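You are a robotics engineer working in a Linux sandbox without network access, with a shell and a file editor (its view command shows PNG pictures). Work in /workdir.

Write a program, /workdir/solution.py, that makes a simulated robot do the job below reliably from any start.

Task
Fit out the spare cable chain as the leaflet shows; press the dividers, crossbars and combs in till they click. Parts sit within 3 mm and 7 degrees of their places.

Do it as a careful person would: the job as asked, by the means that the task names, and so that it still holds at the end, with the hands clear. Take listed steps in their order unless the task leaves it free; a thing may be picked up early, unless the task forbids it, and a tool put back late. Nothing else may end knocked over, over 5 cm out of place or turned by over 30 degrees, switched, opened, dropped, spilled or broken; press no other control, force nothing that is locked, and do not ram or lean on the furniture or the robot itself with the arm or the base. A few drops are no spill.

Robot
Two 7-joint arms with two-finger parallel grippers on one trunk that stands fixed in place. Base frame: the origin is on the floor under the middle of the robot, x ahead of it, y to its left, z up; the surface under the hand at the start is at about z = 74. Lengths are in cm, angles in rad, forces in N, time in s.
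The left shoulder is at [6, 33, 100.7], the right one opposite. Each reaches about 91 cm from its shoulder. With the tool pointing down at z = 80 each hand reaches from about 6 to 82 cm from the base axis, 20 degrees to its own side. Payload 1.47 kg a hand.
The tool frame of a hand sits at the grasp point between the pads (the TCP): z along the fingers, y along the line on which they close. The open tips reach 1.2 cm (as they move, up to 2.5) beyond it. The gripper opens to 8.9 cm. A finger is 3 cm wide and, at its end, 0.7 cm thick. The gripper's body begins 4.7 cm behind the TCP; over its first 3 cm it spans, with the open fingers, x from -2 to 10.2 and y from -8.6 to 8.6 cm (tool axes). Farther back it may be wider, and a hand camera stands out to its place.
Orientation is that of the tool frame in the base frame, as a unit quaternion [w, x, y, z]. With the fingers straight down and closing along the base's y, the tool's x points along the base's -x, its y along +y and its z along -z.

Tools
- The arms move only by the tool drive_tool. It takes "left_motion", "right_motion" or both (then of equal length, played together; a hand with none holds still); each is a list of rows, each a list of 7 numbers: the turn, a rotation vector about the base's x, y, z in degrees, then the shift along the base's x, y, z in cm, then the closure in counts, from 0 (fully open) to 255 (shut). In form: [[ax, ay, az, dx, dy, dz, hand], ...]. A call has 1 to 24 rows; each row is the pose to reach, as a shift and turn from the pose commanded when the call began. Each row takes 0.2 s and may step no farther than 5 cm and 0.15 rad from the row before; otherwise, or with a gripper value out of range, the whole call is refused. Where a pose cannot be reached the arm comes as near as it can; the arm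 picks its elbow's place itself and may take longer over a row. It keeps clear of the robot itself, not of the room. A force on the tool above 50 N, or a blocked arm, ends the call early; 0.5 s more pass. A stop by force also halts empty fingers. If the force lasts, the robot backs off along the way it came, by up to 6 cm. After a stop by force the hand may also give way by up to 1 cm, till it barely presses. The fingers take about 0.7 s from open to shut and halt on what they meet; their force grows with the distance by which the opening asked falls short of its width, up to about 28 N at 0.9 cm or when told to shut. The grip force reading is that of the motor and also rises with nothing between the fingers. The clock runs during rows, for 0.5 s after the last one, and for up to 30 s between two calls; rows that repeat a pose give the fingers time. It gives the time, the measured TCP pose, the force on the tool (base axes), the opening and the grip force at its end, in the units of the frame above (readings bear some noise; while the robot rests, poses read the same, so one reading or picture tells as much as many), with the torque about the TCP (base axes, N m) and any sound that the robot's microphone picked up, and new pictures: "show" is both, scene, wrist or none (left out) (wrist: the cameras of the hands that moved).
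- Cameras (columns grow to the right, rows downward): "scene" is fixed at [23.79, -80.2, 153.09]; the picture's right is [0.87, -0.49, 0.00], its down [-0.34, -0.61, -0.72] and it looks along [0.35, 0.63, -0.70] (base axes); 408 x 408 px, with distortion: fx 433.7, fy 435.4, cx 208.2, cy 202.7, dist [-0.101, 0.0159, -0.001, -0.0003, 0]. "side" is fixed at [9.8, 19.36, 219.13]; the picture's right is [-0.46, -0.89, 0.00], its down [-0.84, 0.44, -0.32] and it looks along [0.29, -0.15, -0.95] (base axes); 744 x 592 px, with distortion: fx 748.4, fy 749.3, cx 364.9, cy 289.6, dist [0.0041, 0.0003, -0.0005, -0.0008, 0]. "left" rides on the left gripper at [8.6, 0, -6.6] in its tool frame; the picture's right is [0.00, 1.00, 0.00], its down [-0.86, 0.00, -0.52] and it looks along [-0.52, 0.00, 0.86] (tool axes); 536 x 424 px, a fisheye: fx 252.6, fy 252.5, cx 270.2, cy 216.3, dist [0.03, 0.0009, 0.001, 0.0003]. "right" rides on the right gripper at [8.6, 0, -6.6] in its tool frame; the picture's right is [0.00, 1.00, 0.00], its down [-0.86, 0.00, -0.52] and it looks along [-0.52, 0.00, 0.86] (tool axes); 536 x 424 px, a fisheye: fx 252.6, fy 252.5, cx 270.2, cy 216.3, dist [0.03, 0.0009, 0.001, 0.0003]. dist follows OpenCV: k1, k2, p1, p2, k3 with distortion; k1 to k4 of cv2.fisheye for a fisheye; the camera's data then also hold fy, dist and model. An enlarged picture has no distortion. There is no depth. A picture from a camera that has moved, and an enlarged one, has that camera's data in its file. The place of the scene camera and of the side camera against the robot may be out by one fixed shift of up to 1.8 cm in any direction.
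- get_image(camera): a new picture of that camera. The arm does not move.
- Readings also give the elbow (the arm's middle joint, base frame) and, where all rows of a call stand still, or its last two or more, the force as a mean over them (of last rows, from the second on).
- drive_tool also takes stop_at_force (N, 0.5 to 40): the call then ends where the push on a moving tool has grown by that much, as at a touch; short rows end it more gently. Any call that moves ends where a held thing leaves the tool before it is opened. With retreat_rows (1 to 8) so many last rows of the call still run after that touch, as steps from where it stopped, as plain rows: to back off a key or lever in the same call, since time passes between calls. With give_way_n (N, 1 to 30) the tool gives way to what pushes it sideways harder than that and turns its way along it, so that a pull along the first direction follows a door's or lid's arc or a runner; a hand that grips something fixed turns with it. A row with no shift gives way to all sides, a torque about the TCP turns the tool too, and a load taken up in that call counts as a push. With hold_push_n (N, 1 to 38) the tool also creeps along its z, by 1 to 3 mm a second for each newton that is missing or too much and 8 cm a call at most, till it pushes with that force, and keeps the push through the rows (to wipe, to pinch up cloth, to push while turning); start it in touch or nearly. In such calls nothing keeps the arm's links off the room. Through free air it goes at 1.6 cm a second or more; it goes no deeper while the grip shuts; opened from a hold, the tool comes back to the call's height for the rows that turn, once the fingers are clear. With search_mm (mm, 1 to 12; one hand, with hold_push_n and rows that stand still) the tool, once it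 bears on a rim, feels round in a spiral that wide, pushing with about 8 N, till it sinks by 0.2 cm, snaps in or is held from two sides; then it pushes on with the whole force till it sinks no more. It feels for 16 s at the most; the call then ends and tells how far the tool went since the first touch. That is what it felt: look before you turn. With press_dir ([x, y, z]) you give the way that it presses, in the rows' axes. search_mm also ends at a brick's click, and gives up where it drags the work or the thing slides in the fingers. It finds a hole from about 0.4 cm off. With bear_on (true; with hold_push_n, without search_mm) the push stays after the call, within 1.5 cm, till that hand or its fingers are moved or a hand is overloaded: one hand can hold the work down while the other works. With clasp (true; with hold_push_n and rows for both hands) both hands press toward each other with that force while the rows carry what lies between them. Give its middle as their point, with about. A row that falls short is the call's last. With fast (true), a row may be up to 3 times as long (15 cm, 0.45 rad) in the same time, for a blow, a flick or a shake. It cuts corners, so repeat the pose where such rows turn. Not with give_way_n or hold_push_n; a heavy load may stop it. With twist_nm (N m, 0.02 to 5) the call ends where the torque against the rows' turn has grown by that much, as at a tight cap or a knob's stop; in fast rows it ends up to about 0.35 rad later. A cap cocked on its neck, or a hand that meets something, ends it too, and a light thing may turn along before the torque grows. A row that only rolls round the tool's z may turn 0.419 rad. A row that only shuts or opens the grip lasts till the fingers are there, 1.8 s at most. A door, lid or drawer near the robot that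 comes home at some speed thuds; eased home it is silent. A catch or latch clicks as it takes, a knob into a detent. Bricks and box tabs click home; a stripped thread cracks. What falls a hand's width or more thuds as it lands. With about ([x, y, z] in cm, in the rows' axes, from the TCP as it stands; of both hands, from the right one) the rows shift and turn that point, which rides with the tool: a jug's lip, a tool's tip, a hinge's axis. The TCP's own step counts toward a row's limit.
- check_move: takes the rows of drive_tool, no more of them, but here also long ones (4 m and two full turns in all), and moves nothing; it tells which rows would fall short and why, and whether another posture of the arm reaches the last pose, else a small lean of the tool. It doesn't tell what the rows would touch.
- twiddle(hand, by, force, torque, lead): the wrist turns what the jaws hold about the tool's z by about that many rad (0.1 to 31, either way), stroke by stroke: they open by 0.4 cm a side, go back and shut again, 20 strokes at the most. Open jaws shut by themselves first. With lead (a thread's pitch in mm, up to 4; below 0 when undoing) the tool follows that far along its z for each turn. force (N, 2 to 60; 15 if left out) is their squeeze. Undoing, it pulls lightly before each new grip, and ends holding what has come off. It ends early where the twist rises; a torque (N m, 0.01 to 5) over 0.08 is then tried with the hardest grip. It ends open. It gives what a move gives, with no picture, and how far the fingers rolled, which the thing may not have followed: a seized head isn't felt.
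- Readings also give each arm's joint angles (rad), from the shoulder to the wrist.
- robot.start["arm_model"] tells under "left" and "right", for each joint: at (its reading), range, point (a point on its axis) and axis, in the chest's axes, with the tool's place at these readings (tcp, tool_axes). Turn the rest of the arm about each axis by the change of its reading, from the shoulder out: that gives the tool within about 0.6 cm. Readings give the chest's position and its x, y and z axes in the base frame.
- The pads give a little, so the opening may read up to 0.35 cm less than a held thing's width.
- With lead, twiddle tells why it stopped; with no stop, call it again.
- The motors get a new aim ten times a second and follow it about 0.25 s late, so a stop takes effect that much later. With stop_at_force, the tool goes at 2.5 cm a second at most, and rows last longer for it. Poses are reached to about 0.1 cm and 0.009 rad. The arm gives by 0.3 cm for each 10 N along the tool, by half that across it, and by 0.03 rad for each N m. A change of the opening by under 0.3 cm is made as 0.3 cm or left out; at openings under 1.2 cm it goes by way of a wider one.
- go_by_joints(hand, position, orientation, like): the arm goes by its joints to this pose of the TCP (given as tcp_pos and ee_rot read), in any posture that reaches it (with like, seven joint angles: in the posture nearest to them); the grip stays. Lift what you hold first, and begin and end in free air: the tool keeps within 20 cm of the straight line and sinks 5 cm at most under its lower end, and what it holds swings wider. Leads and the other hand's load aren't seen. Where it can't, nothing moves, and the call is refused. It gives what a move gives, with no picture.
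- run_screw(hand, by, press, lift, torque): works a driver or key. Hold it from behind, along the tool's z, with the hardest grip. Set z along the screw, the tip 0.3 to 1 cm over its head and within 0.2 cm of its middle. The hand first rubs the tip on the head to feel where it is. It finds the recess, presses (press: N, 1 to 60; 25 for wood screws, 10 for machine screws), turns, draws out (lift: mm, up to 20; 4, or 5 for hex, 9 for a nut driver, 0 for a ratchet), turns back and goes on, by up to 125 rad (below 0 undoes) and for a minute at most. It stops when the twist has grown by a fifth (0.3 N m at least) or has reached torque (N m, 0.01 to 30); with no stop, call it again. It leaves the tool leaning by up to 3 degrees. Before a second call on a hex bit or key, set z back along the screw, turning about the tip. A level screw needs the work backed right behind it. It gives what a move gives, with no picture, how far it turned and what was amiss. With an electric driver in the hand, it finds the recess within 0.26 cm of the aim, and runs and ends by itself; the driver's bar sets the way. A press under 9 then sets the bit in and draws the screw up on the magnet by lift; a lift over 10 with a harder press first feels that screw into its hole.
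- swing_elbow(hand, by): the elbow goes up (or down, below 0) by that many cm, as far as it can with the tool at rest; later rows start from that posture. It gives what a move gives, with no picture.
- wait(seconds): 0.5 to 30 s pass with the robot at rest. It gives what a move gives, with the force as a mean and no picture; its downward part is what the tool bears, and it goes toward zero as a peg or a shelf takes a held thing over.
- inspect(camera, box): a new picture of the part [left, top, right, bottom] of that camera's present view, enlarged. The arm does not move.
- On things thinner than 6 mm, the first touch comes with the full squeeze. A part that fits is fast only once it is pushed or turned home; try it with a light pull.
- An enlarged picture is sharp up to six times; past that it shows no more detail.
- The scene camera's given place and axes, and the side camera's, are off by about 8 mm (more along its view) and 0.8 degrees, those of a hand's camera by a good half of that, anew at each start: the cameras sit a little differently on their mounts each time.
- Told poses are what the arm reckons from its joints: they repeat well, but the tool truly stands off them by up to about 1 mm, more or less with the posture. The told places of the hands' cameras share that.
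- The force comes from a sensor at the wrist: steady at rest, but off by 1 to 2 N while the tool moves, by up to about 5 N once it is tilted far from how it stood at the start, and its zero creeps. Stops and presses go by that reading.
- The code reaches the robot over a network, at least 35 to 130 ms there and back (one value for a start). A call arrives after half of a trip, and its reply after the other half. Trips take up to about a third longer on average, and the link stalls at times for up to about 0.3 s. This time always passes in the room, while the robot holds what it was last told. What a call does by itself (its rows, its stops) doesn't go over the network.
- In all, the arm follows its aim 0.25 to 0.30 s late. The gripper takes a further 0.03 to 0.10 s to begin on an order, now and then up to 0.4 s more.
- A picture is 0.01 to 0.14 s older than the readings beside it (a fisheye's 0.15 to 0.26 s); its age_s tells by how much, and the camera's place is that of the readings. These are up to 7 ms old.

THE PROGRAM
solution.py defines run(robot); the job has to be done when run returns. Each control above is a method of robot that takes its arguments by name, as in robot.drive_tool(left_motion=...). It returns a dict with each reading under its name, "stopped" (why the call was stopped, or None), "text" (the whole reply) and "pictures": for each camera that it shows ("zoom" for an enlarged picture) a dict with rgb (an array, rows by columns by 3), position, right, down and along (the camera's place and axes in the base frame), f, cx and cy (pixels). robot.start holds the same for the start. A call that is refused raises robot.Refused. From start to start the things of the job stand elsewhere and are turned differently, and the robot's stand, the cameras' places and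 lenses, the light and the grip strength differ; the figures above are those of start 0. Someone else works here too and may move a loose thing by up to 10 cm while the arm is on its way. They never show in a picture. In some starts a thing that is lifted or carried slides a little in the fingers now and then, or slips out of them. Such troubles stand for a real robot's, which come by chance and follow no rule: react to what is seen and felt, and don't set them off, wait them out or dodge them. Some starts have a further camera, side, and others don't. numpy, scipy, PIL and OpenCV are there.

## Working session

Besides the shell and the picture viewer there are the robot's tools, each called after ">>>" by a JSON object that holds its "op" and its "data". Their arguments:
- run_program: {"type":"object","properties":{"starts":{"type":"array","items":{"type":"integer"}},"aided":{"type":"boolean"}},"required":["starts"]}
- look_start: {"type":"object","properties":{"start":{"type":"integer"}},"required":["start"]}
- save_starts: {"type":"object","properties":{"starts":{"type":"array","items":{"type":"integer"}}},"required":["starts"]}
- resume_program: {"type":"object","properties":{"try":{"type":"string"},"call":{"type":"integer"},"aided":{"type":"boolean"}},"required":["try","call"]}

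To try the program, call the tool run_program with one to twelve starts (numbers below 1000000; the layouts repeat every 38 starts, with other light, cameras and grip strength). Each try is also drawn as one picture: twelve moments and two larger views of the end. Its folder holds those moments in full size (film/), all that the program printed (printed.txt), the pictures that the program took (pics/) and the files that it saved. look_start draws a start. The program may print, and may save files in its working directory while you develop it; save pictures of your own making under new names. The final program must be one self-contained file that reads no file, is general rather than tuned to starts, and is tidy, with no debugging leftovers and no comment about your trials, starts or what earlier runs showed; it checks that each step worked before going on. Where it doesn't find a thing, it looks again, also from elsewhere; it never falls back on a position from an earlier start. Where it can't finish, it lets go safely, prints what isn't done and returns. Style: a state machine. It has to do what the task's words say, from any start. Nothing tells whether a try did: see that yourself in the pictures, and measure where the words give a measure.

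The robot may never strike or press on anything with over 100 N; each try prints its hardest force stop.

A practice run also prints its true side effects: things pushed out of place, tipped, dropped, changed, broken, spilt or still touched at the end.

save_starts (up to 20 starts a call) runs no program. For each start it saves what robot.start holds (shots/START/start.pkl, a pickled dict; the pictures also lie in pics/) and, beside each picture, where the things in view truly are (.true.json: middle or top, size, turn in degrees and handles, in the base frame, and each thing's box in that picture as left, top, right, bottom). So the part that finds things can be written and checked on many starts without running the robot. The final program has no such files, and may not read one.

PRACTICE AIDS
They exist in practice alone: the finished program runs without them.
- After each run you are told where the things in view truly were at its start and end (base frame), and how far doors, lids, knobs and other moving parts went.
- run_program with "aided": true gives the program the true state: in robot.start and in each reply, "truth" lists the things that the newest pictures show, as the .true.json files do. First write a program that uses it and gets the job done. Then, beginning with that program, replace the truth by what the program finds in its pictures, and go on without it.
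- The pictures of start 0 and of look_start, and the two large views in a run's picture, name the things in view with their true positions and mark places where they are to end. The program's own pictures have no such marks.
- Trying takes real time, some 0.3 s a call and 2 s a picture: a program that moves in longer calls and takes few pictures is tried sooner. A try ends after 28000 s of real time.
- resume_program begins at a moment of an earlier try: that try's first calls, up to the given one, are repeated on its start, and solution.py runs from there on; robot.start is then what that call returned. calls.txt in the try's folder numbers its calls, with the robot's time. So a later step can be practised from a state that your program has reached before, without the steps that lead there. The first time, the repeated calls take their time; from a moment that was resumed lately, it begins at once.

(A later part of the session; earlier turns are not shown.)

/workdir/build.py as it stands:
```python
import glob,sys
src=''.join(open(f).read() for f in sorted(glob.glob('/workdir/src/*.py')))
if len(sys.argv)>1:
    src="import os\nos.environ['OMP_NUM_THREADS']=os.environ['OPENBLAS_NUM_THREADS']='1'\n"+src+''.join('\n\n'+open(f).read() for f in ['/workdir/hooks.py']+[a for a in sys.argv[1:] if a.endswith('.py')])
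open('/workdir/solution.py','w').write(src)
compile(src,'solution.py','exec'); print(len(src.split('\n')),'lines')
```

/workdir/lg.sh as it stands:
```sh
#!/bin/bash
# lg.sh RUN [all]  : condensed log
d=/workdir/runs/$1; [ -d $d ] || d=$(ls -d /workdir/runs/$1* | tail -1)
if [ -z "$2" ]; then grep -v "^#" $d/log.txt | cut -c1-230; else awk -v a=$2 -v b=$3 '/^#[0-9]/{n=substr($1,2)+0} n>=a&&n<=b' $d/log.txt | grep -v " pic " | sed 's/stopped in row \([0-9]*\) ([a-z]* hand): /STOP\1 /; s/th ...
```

```bash
cd /workdir && ./lg.sh 045_start100 | grep -v "refit_chain\|== locate\|== decide\|verify\|== choose\|see \|== measure\|== carry\|== align\|== let_go" | cut -c1-150 | head -120
```

```text
    relocate True 0.82 d[-0.01 -1.55 -1.7 ] r[47.1  0.2 -0. ] at [61.56 25.13 75.37] tilt 72  (1.5s)
    pick None (0.6s)
    nudge ('cost 137.1', 'left', 'shove', array([ 0.3, -1. ]), 'tilt 1', 'moves', array([ 0., -0.]), 'turn 0') (1.5s)
    relocate True 0.90 d[-0.11  0.02  0.02] r[0.  0.  0.2] at [61.56 22.41 79.08] tilt 0  (0.5s)
    pick left lay pinch0 cost 8.6 gap 1.3 tilt 0 bite 1.13 (0.9s)
== pick crossbar call 831 cpu 6 setbacks 0
== lay crossbar call 843 cpu 6 setbacks 0
== revisit crossbar call 848 cpu 7 setbacks 0.5
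== push crossbar call 857 cpu 7 setbacks 0.5
== check crossbar call 874 cpu 7 setbacks 0.5
    relocate True 0.85 d[-0.01  0.02  0.  ] r[-0.1 -0.   0.1] at [61.54 25.15 75.37] tilt 72  (0.6s)
    pick None (0.0s)
    nudge ('cost 4.7', 'left', 'shove', array([ 0.6, -2.4]), 'tilt 2', 'moves', array([ 0. , -2.4]), 'turn 7') (1.8s)
== nudge comb call 883 cpu 10 setbacks 0
    relocate True 0.80 d[-0.    0.4  -0.14] r[-0.2  0.7  1.4] at [61.55 24.96 75.42] tilt 72  (1.5s)
    pick None (0.0s)
    nudge ('cost 9.8', 'left', 'shove', array([-1.8, -1.8]), 'tilt 30', 'moves', array([-0.5, -0.9]), 'turn 5') (2.0s)
== nudge comb call 903 cpu 14 setbacks 0.5
    relocate True 0.77 d[-0.03  0.47 -0.28] r[-4.6 -0.5  5. ] at [61.08 24.61 75.51] tilt 67  (1.8s)
    pick None (0.0s)
    nudge ('cost 10.3', 'left', 'shove', array([ 2.6, -1.5]), 'tilt 4', 'moves', array([ 0.6, -1.5]), 'turn 12') (2.3s)
== nudge comb call 923 cpu 18 setbacks 1.0
    relocate True 0.77 d[ 0.32  0.62 -0.25] r[  7.7 160.9 -74.7] at [61.67 24.57 75.58] tilt 63  (1.5s)
    pick None (0.0s)
    nudge ('cost 32.4', 'left', 'shove', array([0.4, 1.4]), 'tilt 3', 'moves', array([0.4, 0.8]), 'turn 1') (2.9s)
== nudge comb call 943 cpu 23 setbacks 1.5
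    relocate True 0.84 d[-0.25 -0.16 -0.25] r[   1.3 -165.9   68.5] at [61.78 25.17 75.38] tilt 72  (1.6s)
    pick None (0.0s)
    nudge ('cost 7.8', 'left', 'shove', array([-1.2, -2.2]), 'tilt 19', 'moves', array([-0. , -2.1]), 'turn 11') (2.3s)
== nudge comb call 963 cpu 28 setbacks 2.0
    relocate True 0.77 d[-0.15  0.12 -0.16] r[-2.2 -0.1 -2.6] at [61.63 24.73 75.43] tilt 70  (0.8s)
    pick None (0.0s)
    nudge ('cost 15.6', 'left', 'shove', array([-1. , -1.7]), 'tilt 0', 'moves', array([-0.2, -1.5]), 'turn 5') (2.5s)
== nudge comb call 984 cpu 31 setbacks 2.5
    relocate True 0.80 d[-0.06  1.17 -0.53] r[-2.7 -0.1 -4.2] at [61.43 24.61 75.53] tilt 67  (1.3s)
    pick None (0.0s)
    nudge ('cost 15.1', 'left', 'shove', array([-1.2, -1.2]), 'tilt 4', 'moves', array([-0.2, -0.8]), 'turn 3') (2.8s)
== nudge comb call 1004 cpu 36 setbacks 3.0
    relocate True 0.79 d[ 0.03  0.11 -0.06] r[-0.1 -0.   0.5] at [61.43 24.61 75.51] tilt 67  (0.6s)
    pick None (0.0s)
    nudge ('cost 18.2', 'left', 'shove', array([ 0.9, -1.5]), 'tilt 4', 'moves', array([ 0.2, -1.5]), 'turn 6') (2.6s)
== nudge comb call 1023 cpu 40 setbacks 3.5
    relocate True 0.77 d[ 0.19  1.2  -0.56] r[-4.4  0.1  5.6] at [61.82 24.53 75.57] tilt 63  (1.6s)
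    pick None (0.0s)
    nudge ('cost 32.6', 'left', 'shove', array([0.5, 1.9]), 'tilt 21', 'moves', array([0.3, 1. ]), 'turn 1') (2.7s)
== nudge comb call 1044 cpu 44 setbacks 4.0
    relocate True 0.84 d[-0.28 -0.22 -0.29] r[9.3 0.2 0.5] at [61.87 25.2  75.37] tilt 72  (1.4s)
    pick None (0.0s)
    nudge ('cost 19.3', 'left', 'drag', array([ 0.4, -1.4]), 'tilt 4', 'moves', array([ 0.3, -1.5]), 'turn 3') (2.1s)
== nudge comb call 1065 cpu 48 setbacks 4.5
    relocate True 0.84 d[-0.01  1.32 -0.36] r[-0.   0.  -2.8] at [62.12 25.23 75.37] tilt 72  (1.5s)
    pick None (0.0s)
    nudge ('cost 19.5', 'left', 'shove', array([ 1. , -3.9]), 'tilt 14', 'moves', array([-0.3, -3. ]), 'turn 17') (1.9s)
== nudge comb call 1084 cpu 52 setbacks 5.0
    relocate True 0.77 d[ 0.1   0.43 -0.18] r[-4.8  0.2  6.4] at [62.1  24.56 75.49] tilt 67  (1.4s)
    pick None (0.0s)
    nudge ('cost 15.6', 'right', 'shove', array([-0.3,  1.2]), 'tilt 20', 'moves', array([-0.8, -0.1]), 'turn 5') (2.5s)
== nudge comb call 1105 cpu 57 setbacks 5.5
    relocate True 0.85 d[ 0.44  0.66 -0.24] r[ 4.8 -0.2  1.9] at [62.04 25.15 75.39] tilt 72  (1.0s)
    pick None (0.0s)
    nudge ('cost 22.0', 'left', 'drag', array([-1.1, -0.6]), 'tilt 2', 'moves', array([-0.6, -0.9]), 'turn 10') (1.9s)
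== nudge comb call 1126 cpu 60 setbacks 6.0
    relocate True 0.85 d[ 0.23  0.91 -0.58] r[-0.1  0.  10.8] at [61.67 25.15 75.36] tilt 72  (1.4s)
    pick None (0.0s)
    nudge ('cost 23.1', 'left', 'shove', array([-1.8, -1.8]), 'tilt 3', 'moves', array([-0.5, -1.8]), 'turn 6') (1.8s)
== nudge comb call 1147 cpu 64 setbacks 6.5
    relocate True 0.82 d[-0.01  0.34 -0.16] r[-4.7 -0.1 -2.3] at [61.46 24.79 75.51] tilt 67  (1.3s)
    pick None (0.0s)
    nudge ('cost 23.0', 'left', 'shove', array([ 2.6, -1.5]), 'tilt 15', 'moves', array([-0. , -0.9]), 'turn 8') (2.6s)
== nudge comb call 1167 cpu 68 setbacks 7.0
    relocate True 0.80 d[ 0.14  0.35 -0.24] r[ 4.7 -0.   1.4] at [61.59 24.97 75.35] tilt 72  (1.4s)
    pick None (0.0s)
    nudge ('cost 29.9', 'left', 'shove', array([ 1.5, -2.6]), 'tilt 3', 'moves', array([-0.1, -2.1]), 'turn 12') (1.9s)
== nudge comb call 1186 cpu 72 setbacks 7.5
    relocate True 0.78 d[ 0.21  0.49 -0.15] r[-4.9  0.2  4.7] at [61.74 24.6  75.52] tilt 67  (1.4s)
    pick None (0.0s)
    nudge ('cost 18.5', 'right', 'shove', array([1.4, 1.4]), 'tilt 23', 'moves', array([-0.3, -0.1]), 'turn 5') (2.4s)
== nudge comb call 1207 cpu 76 setbacks 8.0
    relocate True 0.84 d[ 0.33  0.72 -0.37] r[ 4.8 -0.2  4.8] at [61.79 25.21 75.36] tilt 72  (1.4s)
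    pick None (0.0s)
    nudge ('cost 33.9', 'left', 'drag', array([-0.6, -2.4]), 'tilt 2', 'moves', array([-0.6, -2.4]), 'turn 0') (2.0s)
== nudge comb call 1229 cpu 80 setbacks 8.5
    relocate True 0.87 d[ 0.48  2.66 -0.45] r[15.4  0.  -0.2] at [61.62 25.44 75.68] tilt 87  (1.3s)
    relocate True 0.85 d[-0.01 -0.01  0.02] r[ 0.  0. -0.] at [61.61 25.43 75.7 ] tilt 87  (0.6s)
    pick left lay pinch1 cost 9.7 gap 1.3 tilt 3 bite 0.63 (0.4s)
== pick comb call 1257 cpu 83 setbacks 9.25
== lay comb call 1269 cpu 83 setbacks 9.25
    relocate True 0.95 d[ 0.17  0.02 -0.02] r[   0.4    0.2 -179.6] at [38.19 -2.01 74.69] tilt 0  (0.3s)
    pick left set pinch0 cost 1.1 gap 1.3 tilt 0 bite 1.13 (1.8s)
== pick crossbar call 1283 cpu 86 setbacks 9.75
== insert crossbar call 1304 cpu 87 setbacks 9.75
== press crossbar call 1307 cpu 87 setbacks 9.75
== check crossbar call 1318 cpu 87 setbacks 9.75
    relocate True 0.84 d[-0.1   0.3  -0.02] r[ 0.1 -0.1  0.5] at [ 33.91 -15.76  74.59] tilt 90  (0.3s)
    pick right pass pinch1 cost 4.1 gap 1.3 tilt 0 bite 0.63 (6.5s)
== pick comb call 1328 cpu 94 setbacks 0
== hand_over comb call 1340 cpu 95 setbacks 0
== insert comb call 1367 cpu 96 setbacks 0
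== press comb call 1369 cpu 96 setbacks 0
== check comb call 1378 cpu 96 setbacks 0
    relocate True 0.83 d[0.07 0.04 0.  ] r[ 0.  -0.  -0.1] at [40.68 12.83 74.6 ] tilt 90  (0.3s)
    pick left pass pinch1 cost 4.1 gap 1.3 tilt 0 bite 0.63 (6.9s)
== pick comb call 1388 cpu 103 setbacks 0
== hand_over comb call 1400 cpu 104 setbacks 0
== insert comb call 1425 cpu 105 setbacks 0
== press comb call 1428 cpu 105 setbacks 0
== check comb call 1436 cpu 105 setbacks 0
== finish  call 1438 cpu 105 setbacks 0
END cpu 105 calls 1440 pics 100 clicks 12
```

View /workdir/runs/045_start100/film.png

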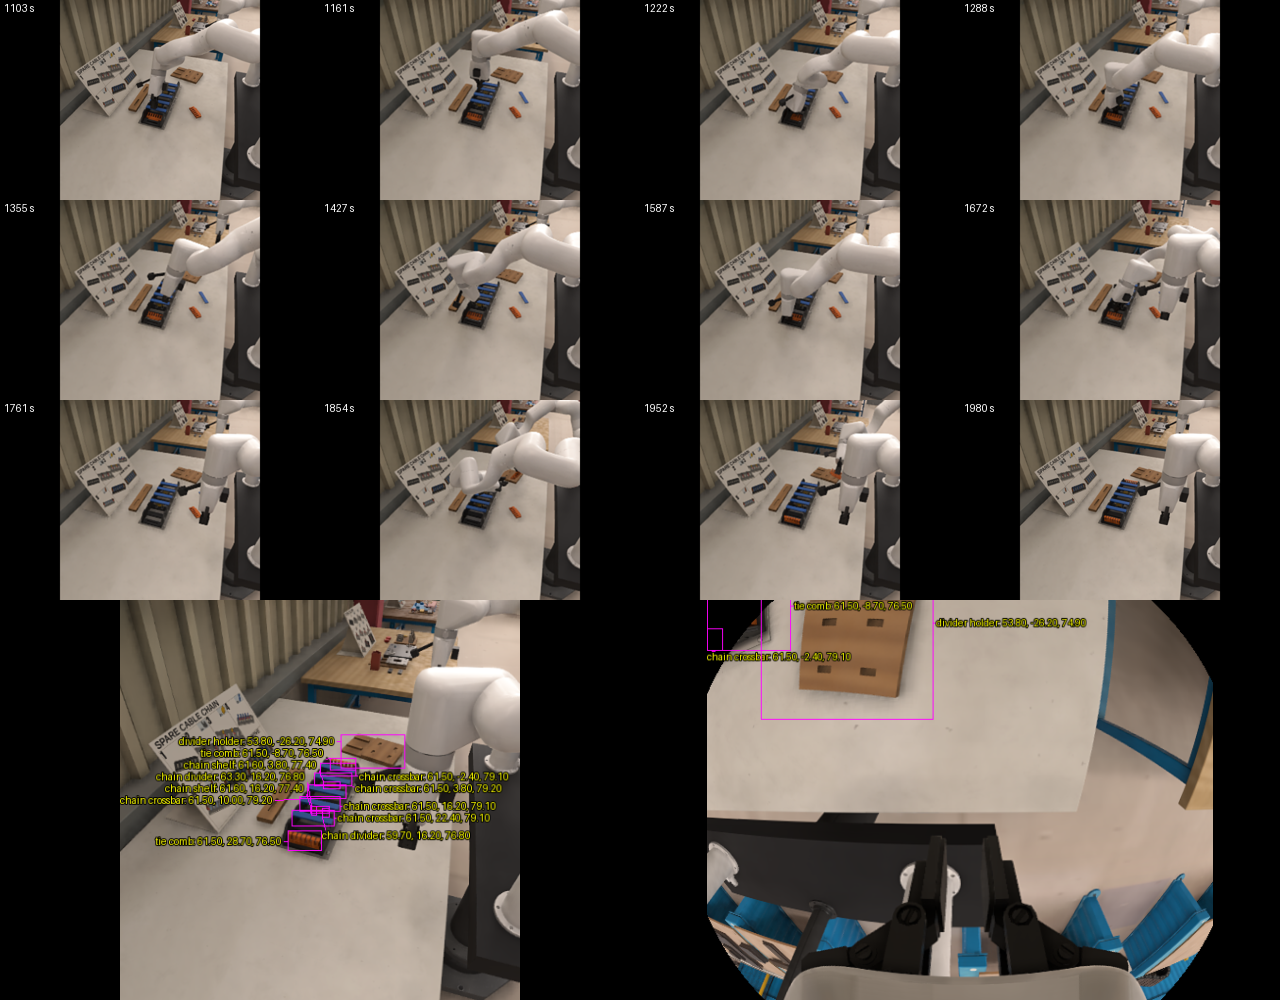

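```bash
cd /workdir && cp -r src old/src_ctx12a && python build.py dev
```

```text
2617 lines
```

>>> {"op": "run_program", "data": {"starts": [112,113,114,115,116,117,118,119,120,121,122,123]}}

```text
start 112: the program ran to its end; ended at 1059 s after 867 calls; force stops 0; side effects: none; picture: runs/046_start112/film.png
truly, at the start (base frame, cm): chain shelf middle [59.4, -21.1, 76.1], turned -82.0 degrees; chain shelf middle [60.3, -27.7, 76.1], turned -82.0 degrees; chain divider middle [54.7, 1.6, 75.6], turned -30.0 degrees; chain divider middle [70.8, -16.6, 74.4], turned -80.0 degrees; chain divider middle [57.6, -13.0, 75.6], turned -78.0 degrees; chain divider middle [62.6, -42.4, 74.4], turned -86.0 degrees; chain crossbar middle [40.7, 28.9, 74.7], turned 67.0 degrees; chain crossbar middle [76.7, 19.0, 74.7], turned -7.0 degrees; chain crossbar middle [54.6, 44.3, 74.7], turned -33.0 degrees; chain crossbar middle [64.5, 33.1, 74.7], turned 29.0 degrees; chain crossbar middle [84.9, 33.7, 74.7], turned 25.0 degrees; tie comb middle [42.2, 5.0, 74.6], turned -54.0 degrees; tie comb middle [85.6, -27.9, 74.6], turned -30.0 degrees; divider holder middle [53.1, -25.4, 74.9], turned -82.0 degrees
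truly, at the end (base frame, cm): chain shelf middle [56.5, -1.2, 77.4], turned 90.0 degrees; chain shelf middle [56.5, 11.2, 77.4], turned 90.0 degrees; chain divider middle [54.7, 11.2, 76.8], turned 90.0 degrees; chain divider middle [58.3, -1.2, 76.8], turned -90.0 degrees; chain divider middle [58.3, 11.2, 76.8], turned 90.0 degrees; chain divider middle [54.7, -1.2, 76.8], turned 90.0 degrees; chain crossbar middle [56.5, 17.4, 79.1], turned 90.0 degrees; chain crossbar middle [56.5, 11.2, 79.1], turned -90.0 degrees; chain crossbar middle [56.5, -7.4, 79.1], turned -90.0 degrees; chain crossbar middle [56.5, 5.0, 79.1], turned 90.0 degrees; chain crossbar middle [56.5, -1.2, 79.1], turned 90.0 degrees; tie comb middle [56.5, 23.7, 76.5], turned -90.0 degrees; tie comb middle [56.5, -13.7, 76.5], turned 90.0 degrees; divider holder middle [53.1, -25.4, 74.9], turned -82.0 degrees
pick: the jaws shut to 0.0 cm on the crossbar, not to 2.2

start 113: the program ran to its end; ended at 2498 s after 1705 calls; force stops 0; side effects: none; picture: runs/046_start113/film.png
truly, at the start (base frame, cm): chain shelf middle [69.4, -26.1, 76.1], turned -73.0 degrees; chain shelf middle [71.3, -32.4, 76.1], turned -73.0 degrees; chain divider middle [55.8, -12.4, 75.6], turned -142.0 degrees; chain divider middle [43.9, 7.4, 74.4], turned -166.0 degrees; chain divider middle [34.4, -4.7, 74.4], turned -138.0 degrees; chain divider middle [44.5, -19.3, 74.4], turned -22.0 degrees; chain crossbar middle [44.4, 35.5, 74.7], turned -164.0 degrees; chain crossbar middle [79.1, 28.2, 74.7], turned 7.0 degrees; chain crossbar middle [65.1, 30.8, 74.7], turned 10.0 degrees; chain crossbar middle [36.1, 14.4, 74.7], turned 4.0 degrees; chain crossbar middle [76.0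, 43.5, 74.7], turned -23.0 degrees; tie comb middle [49.2, 25.2, 74.6], turned -87.0 degrees; tie comb middle [55.8, 9.7, 75.8], turned -29.0 degrees; divider holder middle [63.8, -31.2, 74.9], turned -73.0 degrees; comb holder middle [71.0, 0.0, 74.8], turned -90.0 degrees
truly, at the end (base frame, cm): chain shelf middle [56.5, -6.2, 77.4], turned -90.0 degrees; chain shelf middle [56.6, 6.2, 77.4], turned 90.0 degrees; chain divider middle [58.3, 6.2, 76.8], turned -90.0 degrees; chain divider middle [54.7, 6.2, 76.8], turned 90.0 degrees; chain divider middle [54.7, -6.2, 76.8], turned 90.0 degrees; chain divider middle [58.3, -6.2, 76.8], turned -90.0 degrees; chain crossbar middle [56.5, -6.2, 79.1], turned -90.0 degrees; chain crossbar middle [56.5, 6.2, 79.1], turned -90.0 degrees; chain crossbar middle [56.5, -12.4, 79.1], turned 90.0 degrees; chain crossbar middle [56.5, 12.4, 79.1], turned 90.0 degrees; chain crossbar middle [56.5, 0.0, 79.1], turned -90.0 degrees; tie comb middle [56.5, -18.7, 76.5], turned -90.0 degrees; tie comb middle [56.5, 18.7, 76.5], turned -90.0 degrees; divider holder middle [63.8, -31.2, 74.9], turned -73.0 degrees; comb holder middle [71.0, 0.0, 74.8], turned -90.0 degrees; cable chain leaflet middle [91.5, -7.6, 87.3], turned -88.0 degrees
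pick: the left hand has lost what it held
carry: the left arm was stopped: stopped (left hand): the held thing left the tool; the commanded pose is now the measured one
pick: the left hand has lost what it held
Not done: 1 x comb

start 114: the program ran to its end; ended at 1342 s after 1032 calls; force stops 0; side effects: none; picture: runs/046_start114/film.png
truly, at the start (base frame, cm): chain shelf middle [73.6, -27.3, 76.1], turned -90.0 degrees; chain shelf middle [73.7, -33.9, 76.1], turned -90.0 degrees; chain divider middle [61.2, -19.3, 75.6], turned 101.0 degrees; chain divider middle [71.5, -49.0, 74.4], turned 37.0 degrees; chain divider middle [43.2, -42.5, 74.4], turned -123.0 degrees; chain divider middle [63.6, -3.2, 75.7], turned -112.0 degrees; chain crossbar middle [62.2, 34.1, 74.7], turned -1.0 degrees; chain crossbar middle [48.9, -1.3, 74.7], turned -27.0 degrees; chain crossbar middle [88.8, 26.5, 74.7], turned -128.0 degrees; chain crossbar middle [35.4, 15.5, 74.7], turned -162.0 degrees; chain crossbar middle [44.0, 35.5, 74.7], turned -7.0 degrees; tie comb middle [71.2, 34.7, 74.6], turned 68.0 degrees; tie comb middle [78.6, 21.8, 74.6], turned 139.0 degrees; divider holder middle [66.9, -30.6, 74.9], turned -90.0 degrees; comb holder middle [76.0, 0.0, 74.8], turned -90.0 degrees
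truly, at the end (base frame, cm): chain shelf middle [61.4, 6.2, 77.4], turned 90.0 degrees; chain shelf middle [61.5, -6.2, 77.4], turned -90.0 degrees; chain divider middle [59.7, -6.2, 76.8], turned -90.0 degrees; chain divider middle [63.3, -6.2, 76.8], turned 90.0 degrees; chain divider middle [59.7, 6.2, 76.8], turned -89.0 degrees; chain divider middle [63.3, 6.2, 76.8], turned 90.0 degrees; chain crossbar middle [61.5, 0.0, 79.1], turned 90.0 degrees; chain crossbar middle [61.5, -6.2, 79.1], turned -90.0 degrees; chain crossbar middle [61.5, -12.4, 79.1], turned -90.0 degrees; chain crossbar middle [61.5, 12.4, 79.1], turned -90.0 degrees; chain crossbar middle [61.5, 6.2, 79.1], turned -90.0 degrees; tie comb middle [61.5, 18.7, 76.5], turned -90.0 degrees; tie comb middle [61.5, -18.7, 76.5], turned 90.0 degrees; divider holder middle [66.9, -30.6, 74.9], turned -90.0 degrees
lay: the right arm was stopped: stopped (right hand): the held thing left the tool; the commanded pose is now the measured one
pick: the jaws shut to 0.0 cm on the crossbar, not to 2.2

start 115: the program ran to its end; ended at 1344 s after 1019 calls; force stops 0; side effects: none; picture: runs/046_start115/film.png
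truly, at the start (base frame, cm): chain shelf middle [65.0, -27.2, 76.1], turned -106.0 degrees; chain shelf middle [63.2, -33.5, 76.1], turned -106.0 degrees; chain divider middle [40.1, -19.1, 74.4], turned 155.0 degrees; chain divider middle [73.8, -19.6, 74.4], turned 6.0 degrees; chain divider middle [55.5, -9.2, 75.4], turned 157.0 degrees; chain divider middle [40.3, -6.4, 74.4], turned -29.0 degrees; chain crossbar middle [50.1, 45.1, 74.7], turned 78.0 degrees; chain crossbar middle [40.4, 23.9, 74.7], turned 30.0 degrees; chain crossbar middle [64.9, 36.2, 74.7], turned -19.0 degrees; chain crossbar middle [73.3, 43.0, 74.7], turned -14.0 degrees; chain crossbar middle [52.3, 32.7, 74.7], turned 169.0 degrees; tie comb middle [74.4, 25.9, 74.6], turned -179.0 degrees; tie comb middle [53.9, 5.5, 75.8], turned -170.0 degrees; divider holder middle [57.6, -28.5, 74.9], turned -106.0 degrees; comb holder middle [71.0, 5.0, 74.8], turned -90.0 degrees
truly, at the end (base frame, cm): chain shelf middle [56.5, 11.2, 77.4], turned -90.0 degrees; chain shelf middle [56.5, -1.2, 77.4], turned 90.0 degrees; chain divider middle [58.3, 11.2, 76.8], turned -90.0 degrees; chain divider middle [54.7, -1.2, 76.8], turned 90.0 degrees; chain divider middle [58.3, -1.2, 76.8], turned 90.0 degrees; chain divider middle [54.7, 11.2, 76.8], turned 90.0 degrees; chain crossbar middle [56.5, 5.0, 79.1], turned 90.0 degrees; chain crossbar middle [56.5, 17.4, 79.1], turned 90.0 degrees; chain crossbar middle [56.5, -7.4, 79.1], turned -90.0 degrees; chain crossbar middle [56.5, -1.2, 79.1], turned -90.0 degrees; chain crossbar middle [56.5, 11.2, 79.1], turned 90.0 degrees; tie comb middle [56.5, 23.7, 76.5], turned 91.0 degrees; tie comb middle [56.5, -13.7, 76.5], turned -90.0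 degrees; divider holder middle [57.6, -28.5, 74.9], turned -106.0 degrees
push: the divider does not click
pick: the jaws shut to 0.0 cm on the crossbar, not to 2.2

start 116: the program ran to its end; ended at 1832 s after 1379 calls; force stops 0; side effects: none; picture: runs/046_start116/film.png
truly, at the start (base frame, cm): chain shelf middle [67.3, -14.4, 76.1], turned -76.0 degrees; chain shelf middle [68.9, -20.8, 76.1], turned -76.0 degrees; chain divider middle [81.3, -25.6, 74.4], turned 67.0 degrees; chain divider middle [80.0, -7.3, 74.4], turned 10.0 degrees; chain divider middle [70.1, -26.4, 75.0], turned 22.0 degrees; chain divider middle [58.3, 1.5, 75.6], turned -169.0 degrees; chain crossbar middle [53.4, 43.5, 74.7], turned 99.0 degrees; chain crossbar middle [58.0, 57.3, 74.7], turned 7.0 degrees; chain crossbar middle [38.5, 26.1, 74.7], turned 111.0 degrees; chain crossbar middle [66.2, 55.3, 74.7], turned -30.0 degrees; chain crossbar middle [76.5, 47.8, 74.7], turned 174.0 degrees; tie comb middle [37.5, 23.6, 75.9], turned 112.0 degrees; tie comb middle [62.5, 19.1, 75.8], turned -46.0 degrees
truly, at the end (base frame, cm): chain shelf middle [61.5, 8.8, 77.4], turned -90.0 degrees; chain shelf middle [61.5, 21.2, 77.4], turned -90.0 degrees; chain divider middle [63.3, 8.8, 76.8], turned 90.0 degrees; chain divider middle [59.7, 21.2, 76.8], turned 90.0 degrees; chain divider middle [59.7, 8.8, 76.8], turned -90.0 degrees; chain divider middle [63.3, 21.2, 76.8], turned 90.0 degrees; chain crossbar middle [61.5, 15.0, 79.1], turned 90.0 degrees; chain crossbar middle [61.5, 2.6, 79.1], turned -90.0 degrees; chain crossbar middle [61.5, 21.2, 79.1], turned 90.0 degrees; chain crossbar middle [61.5, 8.8, 79.1], turned -90.0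 degrees; chain crossbar middle [61.5, 27.4, 79.1], turned -90.0 degrees; tie comb middle [61.5, -3.7, 76.5], turned -90.0 degrees; tie comb middle [61.5, 33.7, 76.5], turned -90.0 degrees; divider holder middle [61.5, -19.2, 74.9], turned -76.0 degrees
pick: the fingers met something on their way to the divider
pick: the fingers met something on their way to the divider
pick: the fingers met something on their way to the divider
pick: the jaws shut to 1.0 cm on the divider, not to 4.4
pick: the divider does not lie as it did
pick: the divider does not lie as it did

start 117: the program ran to its end; ended at 1012 s after 817 calls; force stops 0; side effects: none; picture: runs/046_start117/film.png
truly, at the start (base frame, cm): chain shelf middle [66.8, -19.2, 76.1], turned -90.0 degrees; chain shelf middle [66.8, -25.8, 76.1], turned -90.0 degrees; chain divider middle [65.3, -34.5, 74.4], turned 151.0 degrees; chain divider middle [55.0, -38.3, 74.4], turned 121.0 degrees; chain divider middle [73.6, -9.0, 74.4], turned -68.0 degrees; chain divider middle [43.3, -17.4, 74.4], turned -5.0 degrees; chain crossbar middle [47.3, 48.5, 74.7], turned 7.0 degrees; chain crossbar middle [69.5, 34.7, 74.7], turned -166.0 degrees; chain crossbar middle [52.6, 43.3, 74.7], turned 179.0 degrees; chain crossbar middle [83.8, 31.8, 74.7], turned 3.0 degrees; chain crossbar middle [82.6, 42.0, 74.7], turned -103.0 degrees; tie comb middle [34.2, 26.7, 74.6], turned 147.0 degrees; tie comb middle [56.5, 5.3, 75.8], turned -4.0 degrees; comb holder middle [71.0, 10.0, 74.8], turned -90.0 degrees; divider holder middle [60.0, -22.5, 74.9], turned -90.0 degrees
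truly, at the end (base frame, cm): chain shelf middle [56.5, 3.8, 77.4], turned -90.0 degrees; chain shelf middle [56.5, 16.2, 77.4], turned 90.0 degrees; chain divider middle [54.7, 3.8, 76.8], turned -90.0 degrees; chain divider middle [58.3, 16.2, 76.8], turned -90.0 degrees; chain divider middle [54.7, 16.2, 76.8], turned 90.0 degrees; chain divider middle [58.3, 3.8, 76.8], turned 90.0 degrees; chain crossbar middle [56.5, 3.8, 79.1], turned -90.0 degrees; chain crossbar middle [56.5, 22.4, 79.1], turned -90.0 degrees; chain crossbar middle [56.5, 16.2, 79.1], turned 90.0 degrees; chain crossbar middle [56.5, -2.4, 79.1], turned 90.0 degrees; chain crossbar middle [56.5, 10.0, 79.1], turned 90.0 degrees; tie comb middle [56.5, -8.7, 76.5], turned -90.0 degrees; tie comb middle [56.5, 28.7, 76.5], turned -90.0 degrees; divider holder middle [60.0, -22.5, 74.9], turned -90.0 degrees
pick: the left arm fell 0.5 cm and 0 degrees short

start 118: the program ran to its end; ended at 1294 s after 997 calls; force stops 0; side effects: none; picture: runs/046_start118/film.png
truly, at the start (base frame, cm): chain shelf middle [63.3, -23.4, 76.1], turned -92.0 degrees; chain shelf middle [63.1, -30.0, 76.1], turned -92.0 degrees; chain divider middle [67.2, -34.9, 75.1], turned -84.0 degrees; chain divider middle [56.2, -37.4, 74.4], turned -74.0 degrees; chain divider middle [72.8, -25.8, 74.4], turned 127.0 degrees; chain divider middle [62.9, -19.3, 75.5], turned -38.0 degrees; chain crossbar middle [37.6, 34.9, 74.7], turned 102.0 degrees; chain crossbar middle [39.1, 20.6, 74.7], turned -67.0 degrees; chain crossbar middle [87.4, 30.6, 74.7], turned -19.0 degrees; chain crossbar middle [69.9, 31.2, 74.7], turned -145.0 degrees; chain crossbar middle [69.6, 44.0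, 74.7], turned 13.0 degrees; tie comb middle [54.1, 37.7, 74.6], turned 4.0 degrees; tie comb middle [42.8, 5.5, 74.6], turned -62.0 degrees; divider holder middle [56.4, -26.5, 74.9], turned -92.0 degrees; comb holder middle [71.0, 5.0, 74.8], turned -90.0 degrees
truly, at the end (base frame, cm): chain shelf middle [56.5, -1.2, 77.4], turned 90.0 degrees; chain shelf middle [56.5, 11.2, 77.4], turned -90.0 degrees; chain divider middle [54.7, 11.2, 76.8], turned 90.0 degrees; chain divider middle [58.3, -1.2, 76.8], turned -90.0 degrees; chain divider middle [58.3, 11.2, 76.8], turned 90.0 degrees; chain divider middle [54.7, -1.2, 76.8], turned -90.0 degrees; chain crossbar middle [56.5, 17.4, 79.1], turned 90.0 degrees; chain crossbar middle [56.5, -7.4, 79.1], turned -90.0 degrees; chain crossbar middle [56.5, 11.2, 79.1], turned -90.0 degrees; chain crossbar middle [56.5, -1.2, 79.1], turned -90.0 degrees; chain crossbar middle [56.5, 5.0, 79.1], turned 90.0 degrees; tie comb middle [56.5, -13.7, 76.5], turned -90.0 degrees; tie comb middle [56.5, 23.7, 76.5], turned -90.0 degrees; divider holder middle [55.9, -27.0, 74.9], turned -93.0 degrees
pick: the jaws shut to 6.4 cm on the shelf, not to 5.2

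start 119: the program ran to its end; ended at 968 s after 797 calls; force stops 0; side effects: none; picture: runs/046_start119/film.png
truly, at the start (base frame, cm): chain shelf middle [71.8, -34.2, 76.1], turned -90.0 degrees; chain shelf middle [71.8, -40.8, 76.1], turned -90.0 degrees; chain divider middle [49.8, -49.6, 74.4], turned -99.0 degrees; chain divider middle [58.5, -23.7, 75.6], turned 152.0 degrees; chain divider middle [58.6, -54.4, 74.4], turned -99.0 degrees; chain divider middle [78.9, -49.7, 74.4], turned 36.0 degrees; chain crossbar middle [54.0, 32.0, 74.7], turned 129.0 degrees; chain crossbar middle [52.1, 17.2, 74.7], turned 128.0 degrees; chain crossbar middle [41.6, 3.2, 74.7], turned 21.0 degrees; chain crossbar middle [72.9, 22.2, 74.7], turned -34.0 degrees; chain crossbar middle [74.8, 35.1, 74.7], turned 67.0 degrees; tie comb middle [84.4, 24.7, 74.6], turned -40.0 degrees; tie comb middle [52.0, -24.7, 74.8], turned -160.0 degrees; divider holder middle [65.0, -37.5, 74.9], turned -90.0 degrees
truly, at the end (base frame, cm): chain shelf middle [61.5, -11.2, 77.4], turned -90.0 degrees; chain shelf middle [61.5, 1.2, 77.4], turned -90.0 degrees; chain divider middle [59.7, 1.2, 76.8], turned 90.0 degrees; chain divider middle [63.3, 1.2, 76.8], turned -90.0 degrees; chain divider middle [59.7, -11.2, 76.8], turned -90.0 degrees; chain divider middle [63.3, -11.2, 76.8], turned 90.0 degrees; chain crossbar middle [61.5, -5.0, 79.1], turned -90.0 degrees; chain crossbar middle [61.5, -11.2, 79.1], turned 90.0 degrees; chain crossbar middle [61.5, -17.4, 79.1], turned -90.0 degrees; chain crossbar middle [61.5, 1.2, 79.1], turned -90.0 degrees; chain crossbar middle [61.5, 7.4, 79.1], turned 90.0 degrees; tie comb middle [61.5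, -23.7, 76.5], turned 90.0 degrees; tie comb middle [61.5, 13.7, 76.5], turned 90.0 degrees; divider holder middle [65.0, -37.5, 74.9], turned -90.0 degrees

start 120: the program ran to its end; ended at 972 s after 775 calls; force stops 0; side effects: none; picture: runs/046_start120/film.png
truly, at the start (base frame, cm): chain shelf middle [66.8, -29.2, 76.1], turned -90.0 degrees; chain shelf middle [66.8, -35.8, 76.1], turned -90.0 degrees; chain divider middle [78.1, -32.2, 74.4], turned -32.0 degrees; chain divider middle [35.8, -34.7, 74.4], turned -140.0 degrees; chain divider middle [45.1, -12.9, 74.4], turned -3.0 degrees; chain divider middle [65.5, -19.3, 74.4], turned 3.0 degrees; chain crossbar middle [53.6, 28.4, 74.7], turned 23.0 degrees; chain crossbar middle [40.6, 18.0, 74.7], turned -103.0 degrees; chain crossbar middle [72.2, 21.8, 74.7], turned 17.0 degrees; chain crossbar middle [63.6, 32.7, 74.7], turned -162.0 degrees; chain crossbar middle [29.4, 29.2, 74.7], turned 2.0 degrees; tie comb middle [40.2, 1.7, 74.6], turned 1.0 degrees; tie comb middle [52.3, -23.0, 74.6], turned -63.0 degrees; comb holder middle [71.0, 0.0, 74.8], turned -90.0 degrees
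truly, at the end (base frame, cm): chain shelf middle [56.6, 6.2, 77.4], turned -90.0 degrees; chain shelf middle [56.6, -6.2, 77.4], turned 90.0 degrees; chain divider middle [58.3, 6.2, 76.8], turned -90.0 degrees; chain divider middle [54.7, 6.2, 76.8], turned 90.0 degrees; chain divider middle [58.3, -6.2, 76.8], turned 90.0 degrees; chain divider middle [54.7, -6.2, 76.8], turned 90.0 degrees; chain crossbar middle [56.5, 6.2, 79.1], turned 90.0 degrees; chain crossbar middle [56.5, 0.0, 79.1], turned -90.0 degrees; chain crossbar middle [56.5, -6.2, 79.1], turned 90.0 degrees; chain crossbar middle [56.5, -12.4, 79.1], turned 90.0 degrees; chain crossbar middle [56.5, 12.4, 79.1], turned 90.0 degrees; tie comb middle [56.5, 18.7, 76.5], turned -90.0 degrees; tie comb middle [56.5, -18.7, 76.5], turned 90.0 degrees; divider holder middle [60.0, -32.5, 74.9], turned -90.0 degrees

start 121: the program ran to its end; ended at 1306 s after 965 calls; force stops 0; side effects: none; picture: runs/046_start121/film.png
truly, at the start (base frame, cm): chain shelf middle [71.1, -13.2, 76.1], turned -88.0 degrees; chain shelf middle [71.3, -19.8, 76.1], turned -88.0 degrees; chain divider middle [53.1, -19.1, 75.4], turned 156.0 degrees; chain divider middle [76.7, -12.1, 75.0], turned 66.0 degrees; chain divider middle [32.8, -17.9, 74.4], turned -137.0 degrees; chain divider middle [69.3, -8.0, 75.0], turned 165.0 degrees; chain crossbar middle [37.3, 40.2, 74.7], turned 152.0 degrees; chain crossbar middle [42.9, 25.8, 74.7], turned -58.0 degrees; chain crossbar middle [78.6, 43.8, 74.7], turned -6.0 degrees; chain crossbar middle [61.1, 57.9, 74.7], turned -126.0 degrees; chain crossbar middle [71.5, 39.5, 74.7], turned -158.0 degrees; tie comb middle [47.9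, 52.5, 74.6], turned 48.0 degrees; tie comb middle [40.4, 10.4, 74.6], turned -15.0 degrees; divider holder middle [64.4, -16.7, 74.9], turned -88.0 degrees
truly, at the end (base frame, cm): chain shelf middle [56.6, 21.2, 77.4], turned 90.0 degrees; chain shelf middle [56.5, 8.8, 77.4], turned -90.0 degrees; chain divider middle [54.7, 21.2, 76.8], turned 90.0 degrees; chain divider middle [54.7, 8.8, 76.8], turned -90.0 degrees; chain divider middle [58.3, 21.2, 76.8], turned 90.0 degrees; chain divider middle [58.3, 8.8, 76.8], turned -90.0 degrees; chain crossbar middle [56.5, 2.6, 79.1], turned 90.0 degrees; chain crossbar middle [56.5, 21.2, 79.1], turned -90.0 degrees; chain crossbar middle [56.5, 8.8, 79.1], turned -90.0 degrees; chain crossbar middle [56.5, 15.0, 79.1], turned -90.0 degrees; chain crossbar middle [56.5, 27.4, 79.1], turned -90.0 degrees; tie comb middle [56.5, 33.7, 76.5], turned -90.0 degrees; tie comb middle [56.5, -3.7, 76.5], turned -90.0 degrees; divider holder middle [64.4, -16.7, 74.9], turned -88.0 degrees

start 122: the program ran to its end; ended at 1032 s after 834 calls; force stops 0; side effects: none; picture: runs/046_start122/film.png
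truly, at the start (base frame, cm): chain shelf middle [66.3, -20.7, 76.1], turned -90.0 degrees; chain shelf middle [66.3, -27.3, 76.1], turned -90.0 degrees; chain divider middle [77.7, -6.3, 74.4], turned 14.0 degrees; chain divider middle [55.9, -11.8, 75.5], turned -108.0 degrees; chain divider middle [42.3, -24.5, 74.4], turned -111.0 degrees; chain divider middle [35.9, -10.5, 74.4], turned -81.0 degrees; chain crossbar middle [36.8, 14.4, 74.7], turned -137.0 degrees; chain crossbar middle [82.5, 43.7, 74.7], turned 113.0 degrees; chain crossbar middle [60.7, 38.8, 74.7], turned -136.0 degrees; chain crossbar middle [63.9, 51.3, 74.7], turned 59.0 degrees; chain crossbar middle [43.8, 44.7, 74.7], turned -31.0 degrees; tie comb middle [69.9, 26.7, 74.6], turned -152.0 degrees; tie comb middle [65.3, -2.6, 74.8], turned 0.0 degrees; divider holder middle [59.5, -24.0, 74.9], turned -90.0 degrees; comb holder middle [71.0, 5.0, 74.8], turned -90.0 degrees
truly, at the end (base frame, cm): chain shelf middle [56.6, 11.2, 77.4], turned 90.0 degrees; chain shelf middle [56.6, -1.2, 77.4], turned -90.0 degrees; chain divider middle [54.7, -1.2, 76.8], turned -90.0 degrees; chain divider middle [58.3, 11.2, 76.8], turned 90.0 degrees; chain divider middle [58.3, -1.2, 76.8], turned -90.0 degrees; chain divider middle [54.7, 11.2, 76.8], turned 90.0 degrees; chain crossbar middle [56.5, -1.2, 79.1], turned -90.0 degrees; chain crossbar middle [56.5, 17.4, 79.1], turned 90.0 degrees; chain crossbar middle [56.5, 5.0, 79.1], turned -90.0 degrees; chain crossbar middle [56.5, 11.2, 79.1], turned 90.0 degrees; chain crossbar middle [56.5, -7.4, 79.1], turned -90.0 degrees; tie comb middle [56.5, -13.7, 76.5], turned -90.0 degrees; tie comb middle [56.5, 23.7, 76.5], turned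 -90.0 degrees; divider holder middle [59.5, -24.0, 74.9], turned -90.0 degrees

start 123: the program ran to its end; ended at 1150 s after 884 calls; force stops 0; side effects: none; picture: runs/046_start123/film.png
truly, at the start (base frame, cm): chain shelf middle [72.6, -39.1, 76.1], turned -95.0 degrees; chain shelf middle [72.1, -45.7, 76.1], turned -95.0 degrees; chain divider middle [66.1, -7.2, 74.5], turned 40.0 degrees; chain divider middle [56.1, -25.3, 75.6], turned 154.0 degrees; chain divider middle [77.3, -22.4, 74.4], turned -11.0 degrees; chain divider middle [55.9, -54.1, 74.4], turned 137.0 degrees; chain crossbar middle [52.9, 20.2, 74.7], turned 13.0 degrees; chain crossbar middle [45.6, 25.1, 74.7], turned -159.0 degrees; chain crossbar middle [71.3, 12.7, 74.7], turned 175.0 degrees; chain crossbar middle [79.7, 23.8, 74.7], turned 32.0 degrees; chain crossbar middle [63.8, 27.0, 74.7], turned -53.0 degrees; tie comb middle [67.4, -27.6, 74.8], turned 0.0 degrees; tie comb middle [56.6, -1.4, 75.8], turned 66.0 degrees; comb holder middle [71.0, -10.0, 74.8], turned -90.0 degrees; divider holder middle [65.6, -41.9, 74.9], turned -95.0 degrees
truly, at the end (base frame, cm): chain shelf middle [56.5, -3.8, 77.4], turned 90.0 degrees; chain shelf middle [56.5, -16.2, 77.4], turned 90.0 degrees; chain divider middle [54.7, -16.2, 76.8], turned -90.0 degrees; chain divider middle [58.3, -3.8, 76.8], turned 90.0 degrees; chain divider middle [58.3, -16.2, 76.8], turned -89.0 degrees; chain divider middle [54.7, -3.8, 76.8], turned -89.0 degrees; chain crossbar middle [56.5, 2.4, 79.1], turned 90.0 degrees; chain crossbar middle [56.5, -10.0, 79.1], turned -90.0 degrees; chain crossbar middle [56.5, -3.8, 79.1], turned -90.0 degrees; chain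 crossbar middle [56.5, -22.4, 79.1], turned 90.0 degrees; chain crossbar middle [56.5, -16.2, 79.1], turned 90.0 degrees; tie comb middle [56.5, -28.7, 76.5], turned 90.0 degrees; tie comb middle [56.5, 8.7, 76.5], turned -90.0 degrees; divider holder middle [65.6, -41.9, 74.9], turned -95.0 degrees
pick: the right hand has lost what it held
pick: the right hand has lost what it held
```

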